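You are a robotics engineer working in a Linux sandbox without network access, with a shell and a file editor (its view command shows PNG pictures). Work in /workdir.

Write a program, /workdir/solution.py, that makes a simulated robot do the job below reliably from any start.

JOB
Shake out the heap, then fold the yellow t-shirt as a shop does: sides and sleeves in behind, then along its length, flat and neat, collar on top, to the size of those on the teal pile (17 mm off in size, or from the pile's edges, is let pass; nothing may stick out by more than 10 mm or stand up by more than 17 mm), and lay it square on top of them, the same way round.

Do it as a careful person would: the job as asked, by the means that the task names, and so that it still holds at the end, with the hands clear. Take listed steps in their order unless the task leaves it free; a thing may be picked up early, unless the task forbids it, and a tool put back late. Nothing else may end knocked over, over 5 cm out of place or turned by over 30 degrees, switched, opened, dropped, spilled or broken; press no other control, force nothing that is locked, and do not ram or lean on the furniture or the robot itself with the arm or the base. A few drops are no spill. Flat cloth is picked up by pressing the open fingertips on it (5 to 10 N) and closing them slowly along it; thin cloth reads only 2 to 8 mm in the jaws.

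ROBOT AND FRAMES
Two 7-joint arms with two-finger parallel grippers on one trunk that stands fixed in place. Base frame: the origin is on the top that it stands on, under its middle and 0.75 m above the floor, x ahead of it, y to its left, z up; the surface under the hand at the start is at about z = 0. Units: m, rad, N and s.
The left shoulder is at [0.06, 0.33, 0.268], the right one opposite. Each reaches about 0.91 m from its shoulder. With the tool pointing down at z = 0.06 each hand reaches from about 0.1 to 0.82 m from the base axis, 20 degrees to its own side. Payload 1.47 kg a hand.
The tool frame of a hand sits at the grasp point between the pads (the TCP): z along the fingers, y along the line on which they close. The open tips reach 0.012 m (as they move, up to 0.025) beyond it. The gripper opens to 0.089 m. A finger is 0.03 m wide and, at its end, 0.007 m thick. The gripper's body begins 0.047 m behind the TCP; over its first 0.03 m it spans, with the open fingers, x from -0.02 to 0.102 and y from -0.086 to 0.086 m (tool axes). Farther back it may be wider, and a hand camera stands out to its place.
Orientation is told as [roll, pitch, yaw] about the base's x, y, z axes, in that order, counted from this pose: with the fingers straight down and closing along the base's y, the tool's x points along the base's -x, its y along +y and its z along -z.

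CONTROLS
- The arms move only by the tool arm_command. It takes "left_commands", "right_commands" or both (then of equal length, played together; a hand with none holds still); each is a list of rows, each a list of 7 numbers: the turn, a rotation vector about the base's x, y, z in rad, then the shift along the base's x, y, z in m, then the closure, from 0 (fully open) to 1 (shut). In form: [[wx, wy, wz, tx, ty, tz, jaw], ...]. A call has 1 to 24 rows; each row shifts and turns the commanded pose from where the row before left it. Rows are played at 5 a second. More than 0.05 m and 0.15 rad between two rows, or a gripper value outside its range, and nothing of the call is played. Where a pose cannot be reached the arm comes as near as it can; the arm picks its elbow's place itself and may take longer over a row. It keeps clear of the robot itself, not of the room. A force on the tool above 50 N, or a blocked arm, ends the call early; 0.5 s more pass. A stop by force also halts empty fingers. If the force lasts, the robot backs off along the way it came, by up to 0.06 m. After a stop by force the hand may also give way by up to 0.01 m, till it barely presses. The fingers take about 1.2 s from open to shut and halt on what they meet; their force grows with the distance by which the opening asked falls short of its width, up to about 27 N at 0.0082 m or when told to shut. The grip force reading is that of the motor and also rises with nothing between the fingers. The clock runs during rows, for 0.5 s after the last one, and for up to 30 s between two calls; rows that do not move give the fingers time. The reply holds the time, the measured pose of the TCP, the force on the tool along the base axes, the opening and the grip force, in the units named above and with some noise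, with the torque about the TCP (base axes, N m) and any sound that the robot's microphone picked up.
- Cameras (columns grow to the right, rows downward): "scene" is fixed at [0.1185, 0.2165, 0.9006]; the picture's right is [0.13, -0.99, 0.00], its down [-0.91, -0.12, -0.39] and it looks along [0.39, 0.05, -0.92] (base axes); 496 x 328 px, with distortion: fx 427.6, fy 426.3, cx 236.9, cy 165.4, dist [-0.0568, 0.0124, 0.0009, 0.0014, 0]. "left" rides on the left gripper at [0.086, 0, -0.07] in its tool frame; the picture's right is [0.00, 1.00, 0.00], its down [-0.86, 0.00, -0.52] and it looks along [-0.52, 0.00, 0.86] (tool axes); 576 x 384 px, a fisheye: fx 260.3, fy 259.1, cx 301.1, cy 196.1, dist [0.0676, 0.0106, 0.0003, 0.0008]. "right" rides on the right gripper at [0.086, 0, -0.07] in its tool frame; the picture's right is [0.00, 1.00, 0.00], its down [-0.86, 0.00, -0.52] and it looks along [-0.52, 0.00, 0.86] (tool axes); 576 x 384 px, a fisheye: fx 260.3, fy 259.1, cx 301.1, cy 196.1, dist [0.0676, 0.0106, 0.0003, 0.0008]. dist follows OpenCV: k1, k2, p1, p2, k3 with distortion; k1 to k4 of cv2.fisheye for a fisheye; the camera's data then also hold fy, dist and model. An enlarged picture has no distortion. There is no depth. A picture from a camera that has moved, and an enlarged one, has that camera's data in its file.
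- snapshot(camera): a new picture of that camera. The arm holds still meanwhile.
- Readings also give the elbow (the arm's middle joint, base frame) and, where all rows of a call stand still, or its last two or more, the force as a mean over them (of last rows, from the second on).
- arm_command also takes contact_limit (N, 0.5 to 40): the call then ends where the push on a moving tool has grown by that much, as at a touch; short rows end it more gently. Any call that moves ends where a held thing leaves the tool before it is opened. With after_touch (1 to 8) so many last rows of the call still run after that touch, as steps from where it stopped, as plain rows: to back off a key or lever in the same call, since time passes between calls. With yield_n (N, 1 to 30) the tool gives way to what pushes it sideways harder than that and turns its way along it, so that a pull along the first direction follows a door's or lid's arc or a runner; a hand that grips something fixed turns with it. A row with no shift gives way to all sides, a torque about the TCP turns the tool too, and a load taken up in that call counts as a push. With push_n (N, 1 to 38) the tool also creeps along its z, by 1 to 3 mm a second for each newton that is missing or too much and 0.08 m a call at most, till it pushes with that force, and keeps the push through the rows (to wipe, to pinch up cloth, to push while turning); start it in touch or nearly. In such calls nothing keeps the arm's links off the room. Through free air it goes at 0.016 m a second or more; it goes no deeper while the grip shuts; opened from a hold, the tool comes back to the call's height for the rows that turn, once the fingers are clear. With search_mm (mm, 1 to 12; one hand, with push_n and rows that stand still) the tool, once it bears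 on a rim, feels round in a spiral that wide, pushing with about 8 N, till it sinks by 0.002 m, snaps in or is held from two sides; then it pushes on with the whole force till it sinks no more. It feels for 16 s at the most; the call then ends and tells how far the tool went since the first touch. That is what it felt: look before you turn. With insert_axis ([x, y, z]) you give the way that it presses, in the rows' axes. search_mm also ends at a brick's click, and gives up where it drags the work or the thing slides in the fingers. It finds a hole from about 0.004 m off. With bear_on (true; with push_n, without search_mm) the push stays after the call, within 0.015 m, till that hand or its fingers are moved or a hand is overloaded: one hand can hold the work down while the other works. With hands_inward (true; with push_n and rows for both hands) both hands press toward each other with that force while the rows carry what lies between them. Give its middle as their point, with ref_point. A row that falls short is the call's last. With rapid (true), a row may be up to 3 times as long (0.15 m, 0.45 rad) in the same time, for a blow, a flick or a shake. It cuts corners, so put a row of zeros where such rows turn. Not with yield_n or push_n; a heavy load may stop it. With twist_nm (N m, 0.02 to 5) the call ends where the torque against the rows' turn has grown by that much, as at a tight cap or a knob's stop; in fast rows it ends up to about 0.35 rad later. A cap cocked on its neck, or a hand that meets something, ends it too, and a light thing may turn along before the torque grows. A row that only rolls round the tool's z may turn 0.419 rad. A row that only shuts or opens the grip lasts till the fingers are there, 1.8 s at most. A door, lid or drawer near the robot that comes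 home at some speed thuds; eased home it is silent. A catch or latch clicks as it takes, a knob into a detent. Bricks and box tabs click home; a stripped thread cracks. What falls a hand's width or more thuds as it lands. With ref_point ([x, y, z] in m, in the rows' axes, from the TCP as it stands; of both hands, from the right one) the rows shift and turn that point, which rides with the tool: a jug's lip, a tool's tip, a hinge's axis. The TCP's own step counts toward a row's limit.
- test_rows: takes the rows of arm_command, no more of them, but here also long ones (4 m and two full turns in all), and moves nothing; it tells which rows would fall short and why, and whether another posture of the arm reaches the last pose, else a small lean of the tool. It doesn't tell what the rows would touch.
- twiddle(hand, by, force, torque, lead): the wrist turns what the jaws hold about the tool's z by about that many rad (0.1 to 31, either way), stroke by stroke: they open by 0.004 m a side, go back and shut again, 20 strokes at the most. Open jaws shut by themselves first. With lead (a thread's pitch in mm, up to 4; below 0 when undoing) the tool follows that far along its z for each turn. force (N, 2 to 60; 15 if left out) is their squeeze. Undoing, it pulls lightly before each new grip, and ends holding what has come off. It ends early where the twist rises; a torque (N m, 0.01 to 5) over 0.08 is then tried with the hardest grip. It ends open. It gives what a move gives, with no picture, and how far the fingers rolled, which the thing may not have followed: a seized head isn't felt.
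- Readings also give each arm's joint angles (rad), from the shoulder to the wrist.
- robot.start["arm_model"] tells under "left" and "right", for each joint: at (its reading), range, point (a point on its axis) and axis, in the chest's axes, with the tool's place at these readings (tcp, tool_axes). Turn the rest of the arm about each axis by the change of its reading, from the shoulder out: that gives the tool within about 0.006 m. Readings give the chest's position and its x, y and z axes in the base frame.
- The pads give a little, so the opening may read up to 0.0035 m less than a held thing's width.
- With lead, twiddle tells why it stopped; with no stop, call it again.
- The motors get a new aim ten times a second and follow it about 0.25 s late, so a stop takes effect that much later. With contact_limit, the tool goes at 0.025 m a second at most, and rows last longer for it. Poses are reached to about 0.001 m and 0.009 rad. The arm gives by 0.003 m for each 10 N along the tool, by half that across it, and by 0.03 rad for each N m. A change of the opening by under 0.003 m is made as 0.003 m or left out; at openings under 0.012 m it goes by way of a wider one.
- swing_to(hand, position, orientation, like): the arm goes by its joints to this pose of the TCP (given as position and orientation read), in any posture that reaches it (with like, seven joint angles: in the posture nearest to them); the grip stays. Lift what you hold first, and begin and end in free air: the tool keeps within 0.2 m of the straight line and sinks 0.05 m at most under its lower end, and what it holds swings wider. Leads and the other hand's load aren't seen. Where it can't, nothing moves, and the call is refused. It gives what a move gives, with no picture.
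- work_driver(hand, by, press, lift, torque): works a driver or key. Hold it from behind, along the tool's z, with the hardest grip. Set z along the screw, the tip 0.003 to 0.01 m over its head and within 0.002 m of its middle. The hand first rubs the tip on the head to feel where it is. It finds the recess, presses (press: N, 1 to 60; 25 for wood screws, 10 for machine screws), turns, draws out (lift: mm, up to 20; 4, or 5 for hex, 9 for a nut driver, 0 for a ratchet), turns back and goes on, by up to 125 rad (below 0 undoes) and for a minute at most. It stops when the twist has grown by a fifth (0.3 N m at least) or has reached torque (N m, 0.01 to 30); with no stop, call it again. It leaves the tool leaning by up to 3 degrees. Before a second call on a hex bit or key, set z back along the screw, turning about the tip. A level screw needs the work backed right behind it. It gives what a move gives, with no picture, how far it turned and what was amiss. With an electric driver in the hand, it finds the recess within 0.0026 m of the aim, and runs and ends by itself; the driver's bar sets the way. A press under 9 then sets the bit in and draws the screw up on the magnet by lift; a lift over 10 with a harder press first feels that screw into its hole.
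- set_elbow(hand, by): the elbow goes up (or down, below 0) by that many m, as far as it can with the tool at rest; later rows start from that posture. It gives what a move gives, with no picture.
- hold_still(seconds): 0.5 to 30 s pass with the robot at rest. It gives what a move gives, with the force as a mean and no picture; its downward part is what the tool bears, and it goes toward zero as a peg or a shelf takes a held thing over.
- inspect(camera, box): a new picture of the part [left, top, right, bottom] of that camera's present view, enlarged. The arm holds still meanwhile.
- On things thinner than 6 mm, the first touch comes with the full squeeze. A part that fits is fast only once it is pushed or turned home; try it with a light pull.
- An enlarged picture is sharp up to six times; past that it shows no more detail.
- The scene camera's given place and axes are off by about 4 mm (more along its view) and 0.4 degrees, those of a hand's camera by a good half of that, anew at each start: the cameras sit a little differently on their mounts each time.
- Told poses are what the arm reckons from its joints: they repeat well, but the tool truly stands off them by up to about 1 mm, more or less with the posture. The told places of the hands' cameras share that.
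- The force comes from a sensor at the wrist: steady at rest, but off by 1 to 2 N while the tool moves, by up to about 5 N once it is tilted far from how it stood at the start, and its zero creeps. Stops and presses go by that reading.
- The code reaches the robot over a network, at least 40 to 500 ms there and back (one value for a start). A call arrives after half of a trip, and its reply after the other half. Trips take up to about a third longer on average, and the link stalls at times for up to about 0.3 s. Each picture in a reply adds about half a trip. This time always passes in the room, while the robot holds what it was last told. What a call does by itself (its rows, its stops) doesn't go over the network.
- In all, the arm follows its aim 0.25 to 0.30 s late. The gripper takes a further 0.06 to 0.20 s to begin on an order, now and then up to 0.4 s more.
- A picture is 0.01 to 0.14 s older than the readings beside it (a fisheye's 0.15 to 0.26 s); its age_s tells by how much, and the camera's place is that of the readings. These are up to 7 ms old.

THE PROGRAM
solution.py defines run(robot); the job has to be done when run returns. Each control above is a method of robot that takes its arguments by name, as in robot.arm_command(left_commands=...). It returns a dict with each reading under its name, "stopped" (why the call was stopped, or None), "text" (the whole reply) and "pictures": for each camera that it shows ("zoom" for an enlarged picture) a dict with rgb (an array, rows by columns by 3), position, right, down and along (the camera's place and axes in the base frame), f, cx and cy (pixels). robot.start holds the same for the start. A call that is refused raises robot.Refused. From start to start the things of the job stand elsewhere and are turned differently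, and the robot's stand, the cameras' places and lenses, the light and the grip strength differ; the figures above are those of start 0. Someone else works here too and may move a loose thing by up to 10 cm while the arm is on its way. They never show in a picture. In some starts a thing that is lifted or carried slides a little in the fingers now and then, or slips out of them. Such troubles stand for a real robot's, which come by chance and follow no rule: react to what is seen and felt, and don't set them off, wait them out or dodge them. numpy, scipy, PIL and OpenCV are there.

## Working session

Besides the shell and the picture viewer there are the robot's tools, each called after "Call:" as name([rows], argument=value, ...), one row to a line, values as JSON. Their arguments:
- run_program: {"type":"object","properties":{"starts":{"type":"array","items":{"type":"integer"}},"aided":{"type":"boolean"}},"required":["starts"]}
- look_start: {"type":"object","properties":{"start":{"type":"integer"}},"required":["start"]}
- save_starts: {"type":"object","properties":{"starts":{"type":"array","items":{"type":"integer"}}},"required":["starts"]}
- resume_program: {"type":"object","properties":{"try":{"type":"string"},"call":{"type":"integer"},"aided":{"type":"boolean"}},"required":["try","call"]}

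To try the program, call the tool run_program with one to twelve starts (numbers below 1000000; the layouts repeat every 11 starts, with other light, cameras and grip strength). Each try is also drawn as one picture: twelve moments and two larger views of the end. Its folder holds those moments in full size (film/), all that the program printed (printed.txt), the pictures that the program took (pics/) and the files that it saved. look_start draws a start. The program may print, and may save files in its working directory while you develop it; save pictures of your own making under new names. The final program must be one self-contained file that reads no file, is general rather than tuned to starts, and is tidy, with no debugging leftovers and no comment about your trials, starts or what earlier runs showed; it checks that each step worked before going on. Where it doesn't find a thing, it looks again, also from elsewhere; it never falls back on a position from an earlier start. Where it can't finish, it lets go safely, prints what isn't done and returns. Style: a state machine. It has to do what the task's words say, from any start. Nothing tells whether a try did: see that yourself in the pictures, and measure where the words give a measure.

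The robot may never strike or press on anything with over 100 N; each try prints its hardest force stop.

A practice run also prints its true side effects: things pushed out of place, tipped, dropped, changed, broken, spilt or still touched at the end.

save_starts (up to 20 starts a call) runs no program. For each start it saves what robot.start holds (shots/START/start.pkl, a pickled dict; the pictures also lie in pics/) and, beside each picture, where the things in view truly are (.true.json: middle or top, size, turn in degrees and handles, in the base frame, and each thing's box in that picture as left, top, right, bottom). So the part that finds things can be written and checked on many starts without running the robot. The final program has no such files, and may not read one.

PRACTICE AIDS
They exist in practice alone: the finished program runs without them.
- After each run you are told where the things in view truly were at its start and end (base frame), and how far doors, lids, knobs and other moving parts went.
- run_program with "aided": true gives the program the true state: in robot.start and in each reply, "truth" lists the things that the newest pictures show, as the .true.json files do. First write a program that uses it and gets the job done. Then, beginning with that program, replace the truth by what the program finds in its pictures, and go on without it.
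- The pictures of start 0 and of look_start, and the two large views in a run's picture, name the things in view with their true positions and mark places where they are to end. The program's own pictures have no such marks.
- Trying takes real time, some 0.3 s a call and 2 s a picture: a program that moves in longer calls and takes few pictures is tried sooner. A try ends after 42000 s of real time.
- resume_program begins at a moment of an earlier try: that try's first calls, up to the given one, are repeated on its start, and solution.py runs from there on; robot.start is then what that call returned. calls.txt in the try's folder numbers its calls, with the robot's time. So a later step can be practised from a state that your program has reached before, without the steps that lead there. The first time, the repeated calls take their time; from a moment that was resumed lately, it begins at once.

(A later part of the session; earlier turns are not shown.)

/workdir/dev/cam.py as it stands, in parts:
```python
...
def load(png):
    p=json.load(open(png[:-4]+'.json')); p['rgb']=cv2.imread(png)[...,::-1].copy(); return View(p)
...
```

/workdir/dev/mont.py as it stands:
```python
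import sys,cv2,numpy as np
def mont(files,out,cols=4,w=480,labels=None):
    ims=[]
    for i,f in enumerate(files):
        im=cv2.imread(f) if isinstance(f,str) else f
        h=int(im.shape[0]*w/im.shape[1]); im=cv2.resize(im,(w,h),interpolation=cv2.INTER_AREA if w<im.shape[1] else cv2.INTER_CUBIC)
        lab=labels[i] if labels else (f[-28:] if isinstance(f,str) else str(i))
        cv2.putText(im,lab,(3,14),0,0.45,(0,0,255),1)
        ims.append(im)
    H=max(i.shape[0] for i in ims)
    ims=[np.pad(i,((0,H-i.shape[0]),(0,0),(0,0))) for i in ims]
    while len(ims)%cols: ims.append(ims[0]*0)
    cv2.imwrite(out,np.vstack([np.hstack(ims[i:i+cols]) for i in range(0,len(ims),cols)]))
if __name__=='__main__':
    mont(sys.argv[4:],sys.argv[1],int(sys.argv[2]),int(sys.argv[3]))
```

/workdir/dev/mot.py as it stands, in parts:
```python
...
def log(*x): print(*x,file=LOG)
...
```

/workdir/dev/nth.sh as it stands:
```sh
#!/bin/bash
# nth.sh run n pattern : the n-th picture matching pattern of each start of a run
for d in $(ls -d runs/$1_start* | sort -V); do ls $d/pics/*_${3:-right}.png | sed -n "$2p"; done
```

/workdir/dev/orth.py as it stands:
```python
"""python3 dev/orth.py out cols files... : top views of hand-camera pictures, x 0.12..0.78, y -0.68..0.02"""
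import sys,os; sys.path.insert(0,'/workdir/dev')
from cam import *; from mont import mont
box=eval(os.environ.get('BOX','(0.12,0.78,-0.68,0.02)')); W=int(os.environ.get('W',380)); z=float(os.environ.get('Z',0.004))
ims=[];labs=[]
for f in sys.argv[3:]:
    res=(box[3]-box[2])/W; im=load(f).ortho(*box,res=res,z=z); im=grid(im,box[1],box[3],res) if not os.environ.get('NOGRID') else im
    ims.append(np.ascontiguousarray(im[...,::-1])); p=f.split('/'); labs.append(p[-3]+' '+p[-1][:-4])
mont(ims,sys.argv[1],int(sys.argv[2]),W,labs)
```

View /workdir/view/a.png

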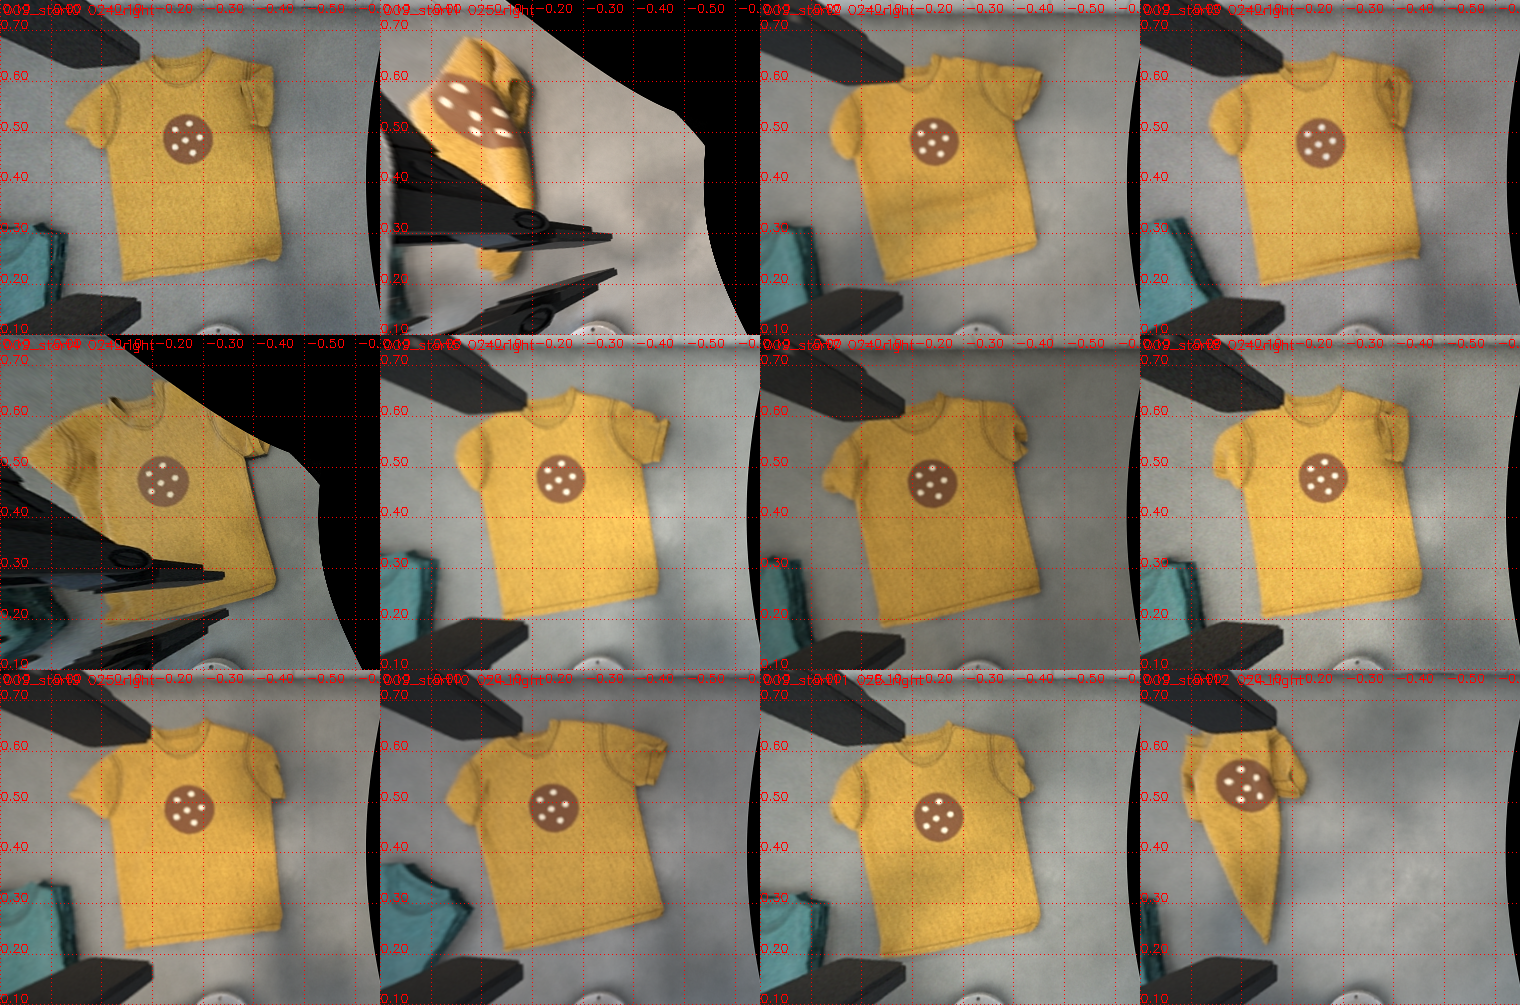

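```bash
cd /workdir; BOX="(0.15,0.75,-0.45,0.2)" W=500 Z=0.012 NOGRID=1 python3 dev/orth.py view/a.png 3 $(for n in 8 10; do for s in 2 4 10; do ls runs/009_start$s/pics/*_right.png | sed -n ${n}p; done; done); grep -h TRUTH runs/009_start2/log.txt | cut -c1-220; cat runs/009_start2/printed.txt | head
```

```text
  TRUTH start [[0.503, 0.381, 0.001], [0.499, 0.308, 0.001], [0.389, 0.269, 0.001], [0.579, 0.343, 0.001]] neck [0.459, 0.223, 0.005] top 0.111 open 0.21
  TRUTH  left [[0.503, 0.381, 0.001], [0.499, 0.308, 0.001], [0.389, 0.269, 0.001], [0.579, 0.343, 0.001]] neck [0.459, 0.223, 0.005] top 0.111 open 0.21
  TRUTH S1 right [[0.361, -0.152, 0.002], [0.4, -0.445, 0.002], [0.639, -0.507, 0.008], [0.626, -0.052, 0.021]] neck [0.56, -0.276, 0.002] top 0.034 open 0.69
  TRUTH hang right [[0.608, -0.074, 0.445], [0.671, -0.364, 0.435], [0.725, -0.411, 0.111], [0.603, -0.05, 0.138]] neck [0.663, -0.21, 0.032] top 0.448 open 0.18
  TRUTH S2 right [[0.209, -0.151, 0.002], [0.281, -0.434, 0.002], [0.623, -0.45, 0.01], [0.484, -0.068, 0.014]] neck [0.635, -0.212, 0.002] top 0.035 open 0.92
  TRUTH  left [[0.209, -0.151, 0.002], [0.281, -0.434, 0.002], [0.623, -0.45, 0.01], [0.484, -0.068, 0.014]] neck [0.635, -0.212, 0.002] top 0.035 open 0.92
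  TRUTH  right [[0.209, -0.151, 0.002], [0.281, -0.434, 0.002], [0.623, -0.45, 0.01], [0.484, -0.068, 0.014]] neck [0.635, -0.212, 0.002] top 0.035 open 0.92
  TRUTH hang left [[0.318, -0.284, 0.326], [0.319, -0.278, 0.129], [0.515, -0.018, 0.043], [0.438, -0.004, 0.224]] neck [0.527, 0.076, 0.283] top 0.377 open 0.17
  TRUTH  right [[0.318, -0.284, 0.325], [0.326, -0.282, 0.129], [0.503, -0.012, 0.042], [0.442, -0.006, 0.223]] neck [0.526, 0.077, 0.283] top 0.377 open 0.15
  TRUTH S3 right [[0.333, -0.306, 0.005], [0.415, -0.335, 0.002], [0.514, -0.02, 0.001], [0.579, -0.087, 0.016]] neck [0.591, 0.035, 0.002] top 0.027 open 0.53
  TRUTH hang left [[0.61, -0.039, 0.026], [0.657, -0.167, 0.043], [0.628, -0.112, 0.085], [0.654, -0.134, 0.119]] neck [0.65, -0.092, 0.053] top 0.252 open 0.12
  TRUTH  right [[0.596, -0.044, 0.025], [0.653, -0.169, 0.043], [0.624, -0.113, 0.085], [0.652, -0.134, 0.118]] neck [0.649, -0.093, 0.053] top 0.252 open 0.12
  TRUTH S4 right [[0.546, -0.053, 0.011], [0.595, -0.2, 0.006], [0.537, -0.153, 0.006], [0.526, -0.189, 0.015]] neck [0.571, -0.128, 0.004] top 0.041 open 0.3
  TRUTH hang left [[0.069, 0.129, 0.242], [0.203, 0.126, 0.054], [0.147, -0.098, 0.116], [0.062, 0.054, 0.119]] neck [0.101, 0.057, 0.238] top 0.259 open 0.21
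  TRUTH  right [[0.069, 0.129, 0.242], [0.203, 0.126, 0.054], [0.151, -0.089, 0.115], [0.062, 0.054, 0.119]] neck [0.101, 0.057, 0.238] top 0.259 open 0.21
  TRUTH end right [[0.206, 0.159, 0.042], [0.2, 0.127, 0.052], [0.188, -0.048, 0.001], [0.095, 0.068, 0.06]] neck [0.22, 0.093, 0.054] top 0.084 open 0.28
  TRUTH end scene [[0.206, 0.159, 0.042], [0.2, 0.127, 0.052], [0.188, -0.048, 0.001], [0.095, 0.068, 0.06]] neck [0.22, 0.093, 0.054] top 0.084 open 0.28
OFF 29 left [-0.002  0.021  0.003 -0.074 -0.004  0.003  0.   ]
OFF 43 left [-0.067 -0.018  0.053  0.004  0.228  0.126  0.   ]
OFF 43 right [-0.086 -0.022  0.073  0.     0.335  0.085  0.   ]
```

View /workdir/view/a.png

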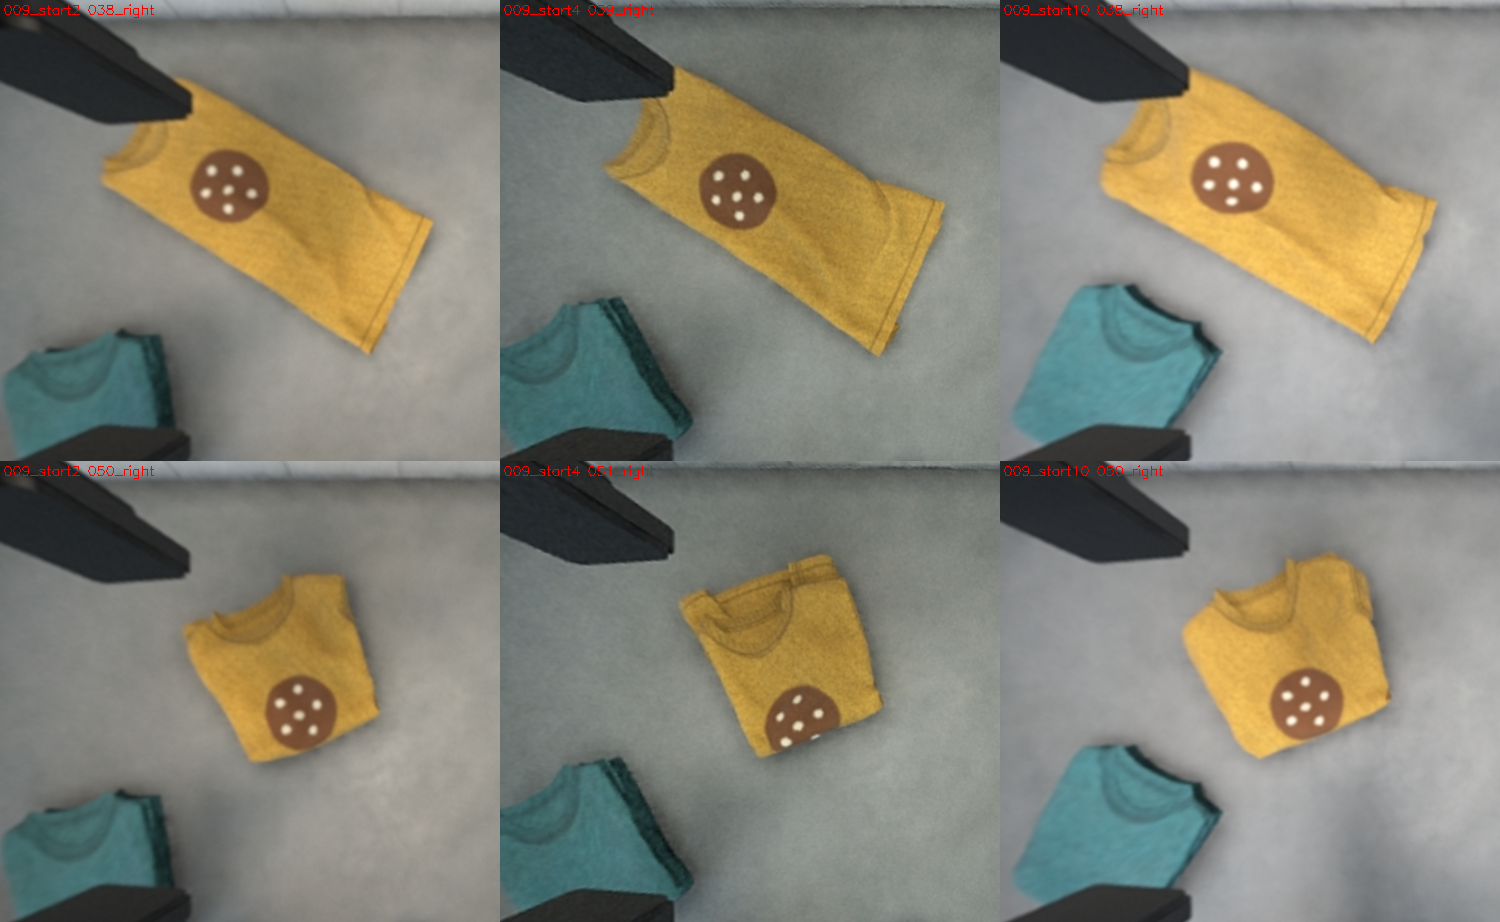

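```bash
cd /workdir; cat runs/009_start1/printed.txt; sed -n 24,27p runs/009_start1/calls.txt | cut -c1-420; grep -n "released\|look S2" runs/009_start1/log.txt | cut -c1-420 | sed -n 2,3p; python3 - <<'E'
import json
for t in json.load(open('shots/0/pics/000_right.true.json'))['things']+json.load(open('shots/0/pics/000_scene.true.json'))['things']:
    if 'fold' in t['name'] or 'yellow' in t['name']: print(t)
E
```

```text
OFF 16 left [-0.199 -0.509 -0.113 -0.001  0.293  0.061  0.   ]
OFF 16 right [-0.121 -0.041 -0.244  0.197 -0.099  0.244  0.   ]
OFF 29 left [-0.001  0.03   0.006 -0.096 -0.005  0.004  0.   ]
OFF 30 left [-0.     0.007  0.044 -0.026 -0.002 -0.004  0.   ]
OFF 30 right [ 0.001  0.     0.025  0.    -0.005 -0.001  0.   ]
24 60.9 s snapshot
25 61.6 s snapshot
26 66.6 s arm_command
27 69.0 s arm_command
16:[1243s t=46.6 #15] released l [0.2, -0.149, 0.067, -4.514, 0.292, 0.059] f[0.1, -0.1, -0.2] g0.0248 r [0.28, -0.44, 0.069, -4.51, -0.101, 0.104] f[0.5, -0.2, 0.4] g0.0248 q [-0.83, -0.49, 2.18, 2.11, 0.14, 0.75, -0.07] [1.64, 0.8, -2.08, 2.8, 0.78, 1.13, 0.25]
17:[1247s t=47.8 #16] look S2 l [0.201, -0.149, 0.067, -4.513, 0.293, 0.061] f[0.0, 0.1, -0.2] g0.0248 r [0.279, -0.44, 0.1, -4.516, -0.099, 0.103] f[0.1, -0.4, 0.0] g0.0248 q [-0.83, -0.49, 2.18, 2.11, 0.15, 0.75, -0.07] [1.7, 0.84, -2.2, 2.77, 0.7, 1.23, 0.28]
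{'name': 'yellow t-shirt', 'centre': [0.442, 0.291, 0.032], 'corners': [[0.315, 0.281, 0.008], [0.371, 0.21, 0.002], [0.558, 0.33, 0.003], [0.521, 0.373, 0.004]], 'top_z': 0.111, 'own_corners': [[0.461, 0.368, 0.001], [0.447, 0.297, 0.001], [0.333, 0.273, 0.001], [0.532, 0.321, 0.001]], 'lies_open': 0.21, 'neck': [0.396, 0.218, 0.005], 'box': [424, 12, 541, 177]}
{'name': 'folded teal t-shirt', 'centre': [0.214, 0.06, 0.031], 'size': [0.189, 0.229, 0.021], 'yaw': -91.0, 'tilt': 0, 'foot_top_z': [0.021, 0.042], 'box': [268, -129, 471, 26]}
{'name': 'folded teal t-shirt', 'centre': [0.218, 0.058, 0.01], 'size': [0.189, 0.229, 0.021], 'yaw': -91.0, 'tilt': 0, 'foot_top_z': [-0.002, 0.022], 'box': [274, -10, 414, 18]}
{'name': 'yellow t-shirt', 'centre': [0.442, 0.291, 0.032], 'corners': [[0.315, 0.281, 0.008], [0.371, 0.21, 0.002], [0.558, 0.33, 0.003], [0.521, 0.373, 0.004]], 'top_z': 0.111, 'own_corners': [[0.461, 0.368, 0.001], [0.447, 0.297, 0.001], [0.333, 0.273, 0.001], [0.532, 0.321, 0.001]], 'lies_open': 0.21, 'neck': [0.396, 0.218, 0.005], 'box': [184, 137, 263, 240]}
{'name': 'folded teal t-shirt', 'centre': [0.214, 0.06, 0.031], 'size': [0.189, 0.229, 0.021], 'yaw': -91.0, 'tilt': 0, 'foot_top_z': [0.021, 0.042], 'box': [277, 244, 372, 339]}
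{'name': 'folded teal t-shirt', 'centre': [0.218, 0.058, 0.01], 'size': [0.189, 0.229, 0.021], 'yaw': -91.0, 'tilt': 0, 'foot_top_z': [-0.002, 0.022], 'box': [276, 255, 283, 339]}
```

```bash
cd /workdir; BOX="(0.05,0.45,-0.13,0.30)" W=380 Z=0.042 NOGRID=1 python3 dev/orth.py view/a.png 4 $(dev/nth.sh 009 2 | head -8)
```

```text
(no output)
```

View /workdir/view/a.png

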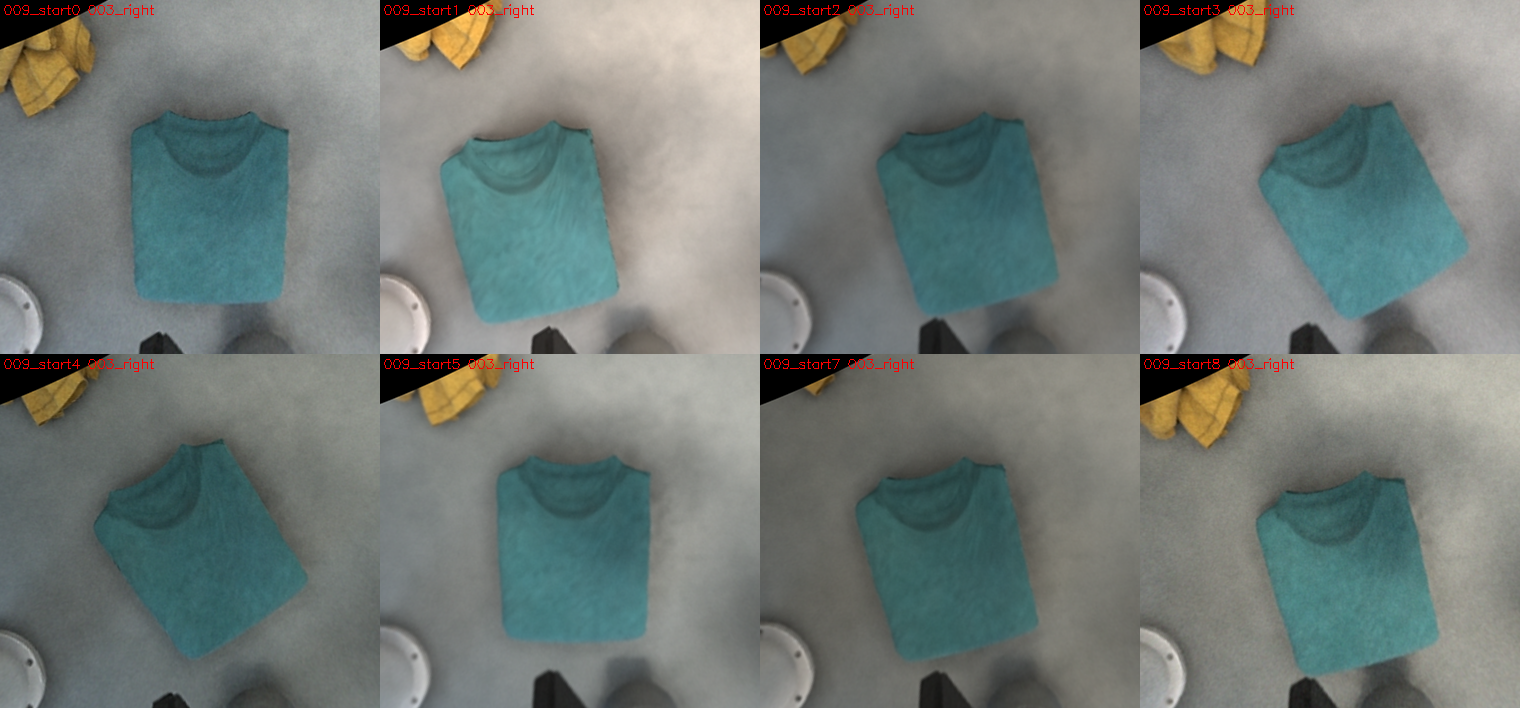

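```bash
cd /workdir; python3 dev/mont.py view/a.png 3 500 $(for s in 2 4 10; do ls runs/009_start$s/pics/*_right.png | sed -n 9p; done) $(for s in 2 4 10; do ls runs/009_start$s/pics/*_right.png | sed -n 12p; done); for s in 4 10; do grep -h "TRUTH S3\|TRUTH S4" runs/009_start$s/log.txt | cut -c1-220; done
```

```text
  TRUTH S3 right [[0.323, -0.324, 0.006], [0.443, -0.362, 0.002], [0.513, -0.04, 0.001], [0.583, -0.128, 0.02]] neck [0.572, 0.031, 0.002] top 0.029 open 0.53
  TRUTH S4 right [[0.58, -0.07, 0.006], [0.61, -0.188, 0.017], [0.513, -0.161, 0.005], [0.477, -0.251, 0.026]] neck [0.55, -0.127, 0.006] top 0.038 open 0.3
  TRUTH S3 right [[0.341, -0.306, 0.004], [0.445, -0.345, 0.002], [0.523, -0.037, 0.005], [0.556, -0.054, 0.022]] neck [0.598, 0.036, 0.002] top 0.027 open 0.57
  TRUTH S4 right [[0.541, -0.085, 0.019], [0.605, -0.209, 0.013], [0.558, -0.195, 0.01], [0.512, -0.148, 0.013]] neck [0.59, -0.136, 0.004] top 0.041 open 0.32
```

View /workdir/view/a.png

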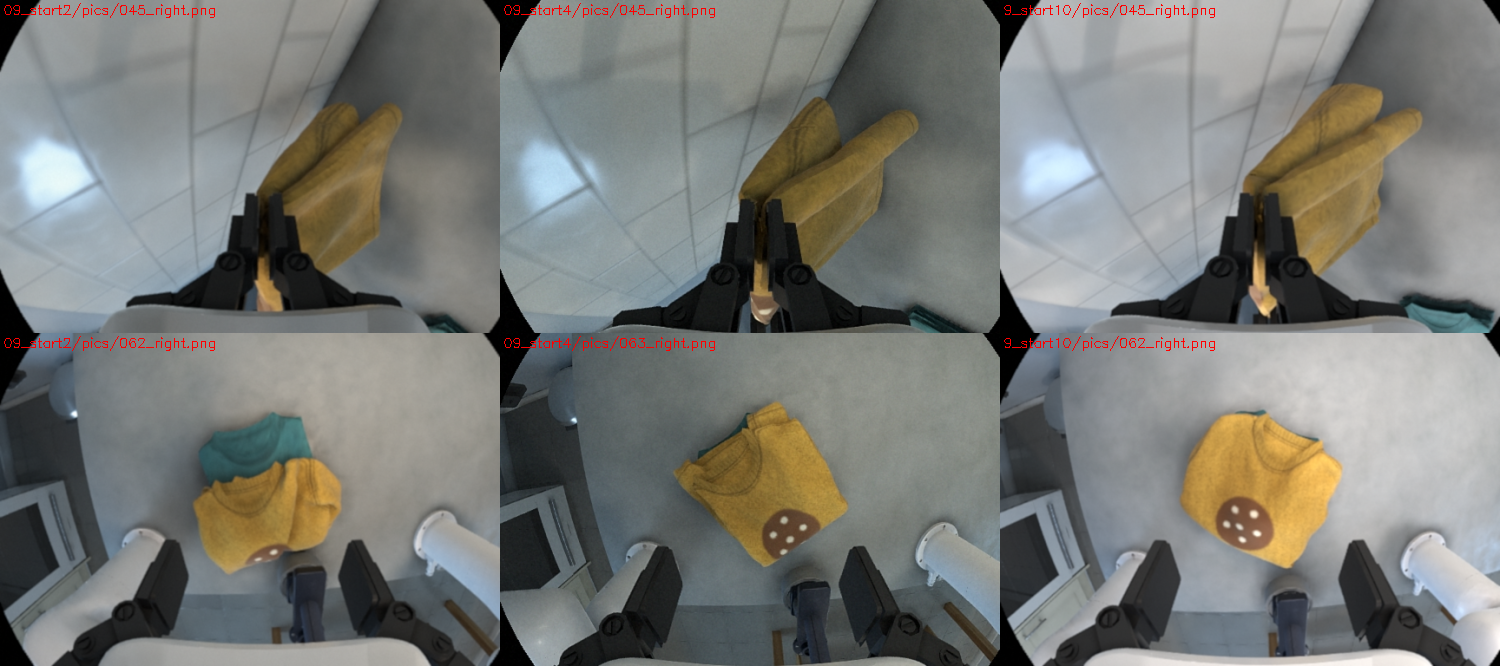

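```bash
cd /workdir
python3 - <<'E'
import re,glob
for d in sorted(glob.glob('runs/009_*'),key=lambda s:int(s.split('start')[1])):
    o=[]
    for l in open(d+'/log.txt'):
        m=re.match(r'\[.*?\] (pinched|high|hem high|line high|packet high) l .*? f(\[.*?\]) g(\S+) r .*? f(\[.*?\]) g(\S+)',l)
        if m:
            fl,fr=eval(m[2]),eval(m[4]); s='%s %.1f/%.1f'%(m[1][:2],float(m[3])*1e3,float(m[5])*1e3)
            if m[1] in('high','hem high'): s+='(fy %.1f %.1f)'%(fl[1],fr[1])
            o.append(s)
    print(d[9:],' '.join(o))
E
grep -h STOP runs/009_*/printed.txt | sort | uniq -c
```

```text
start0 pi 3.6/4.4 hi 3.6/4.0(fy -2.0 2.2) pi 2.4/3.6 he 2.0/3.6(fy 1.1 -0.4) pi 0.0/3.6 li 0.0/3.6 pi 0.0/0.0 pa 0.0/0.0 pi 0.0/0.0 pa 0.0/0.0
start1 pi 3.2/3.5 hi 3.2/3.2(fy -2.0 2.1) pi 2.9/0.0 he 2.9/0.0(fy 0.1 1.7) pi 4.0/2.4 li 3.2/2.4 pi 42.9/44.0 pa 0.0/0.0 pi 6.1/0.0 pa 4.8/0.0
start2 pi 3.3/4.8 hi 3.3/3.0(fy -2.2 2.4) pi 5.6/1.9 he 2.2/1.9(fy -0.9 0.0) pi 3.7/4.8 li 3.7/4.4 pi 5.9/5.9 pa 5.6/5.6 pi 4.1/4.1 pa 3.7/3.7
start3 pi 3.5/3.5 hi 3.5/3.3(fy -2.5 2.4) pi 2.9/4.0 he 2.9/4.0(fy -0.7 0.4) pi 0.0/5.3 li 0.0/3.3 pi 0.0/0.0
start4 pi 3.5/3.5 hi 3.5/3.5(fy -1.7 1.6) pi 3.9/3.1 he 3.9/2.7(fy 0.4 -1.2) pi 1.6/4.7 li 0.8/3.9 pi 6.6/7.0 pa 6.2/6.6 pi 6.6/4.3 pa 4.7/3.9
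start5 pi 3.2/4.0 hi 3.2/3.6(fy -1.9 1.6) pi 3.2/4.0 he 3.2/3.6(fy -0.1 -0.1) pi 1.3/5.2 li 0.4/4.3 pi 1.6/4.9 pa 0.0/4.3 pi 0.0/6.5 pa 0.0/4.9
start7 pi 3.6/3.6 hi 3.6/3.6(fy -1.9 2.0) pi 5.3/3.2 he 4.8/3.2(fy -0.2 -0.2) pi 0.0/4.4 li 0.0/3.2 pi 0.0/0.0 pa 0.0/0.0 pi 0.0/0.0 pa 0.0/0.0
start8 pi 3.6/4.4 hi 3.6/4.0(fy -1.8 1.5) pi 3.6/3.6 he 3.6/3.2(fy -0.8 0.5) pi 0.0/4.4 li 0.0/4.0 pi 0.0/0.0
start9 pi 3.2/3.5 hi 3.2/3.5(fy -2.5 1.9) pi 2.0/3.2 he 2.0/3.2(fy -0.2 0.3) pi 0.0/4.7 li 0.0/4.0 pi 0.0/0.0 pa 0.0/0.0 pi 0.0/0.0 pa 0.0/0.0
start10 pi 3.6/3.6 hi 3.6/3.2(fy -2.3 2.5) pi 2.3/4.8 he 2.3/2.1(fy -0.7 -0.5) pi 2.7/4.0 li 2.3/3.6 pi 4.4/6.1 pa 4.0/5.7 pi 4.4/5.7 pa 3.2/5.3
start11 pi 3.9/3.6 hi 3.9/3.6(fy -1.6 1.1) pi 3.6/3.6 he 3.6/3.6(fy -0.5 -0.2) pi 0.0/3.9 li 0.0/3.6 pi 0.0/0.0 pa 0.0/0.0 pi 0.0/0.0 pa 0.0/0.0
start12 pi 3.1/3.1 hi 3.1/2.7(fy -2.1 2.4) pi 1.2/0.0 he 1.2/0.0(fy -0.2 0.5) pi 7.4/1.6 li 7.0/0.4 pi 7.4/3.5
      1 STOP 25 stopped in row 19 (left hand): the held thing left the tool; the commanded pose is now the
```

```bash
cd /workdir; BOX="(0.25,0.76,-0.60,0.05)" W=380 Z=0.003 NOGRID=1 python3 dev/orth.py view/a.png 4 $(dev/nth.sh 009 3 | head -8)
```

```text
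(no output)
```

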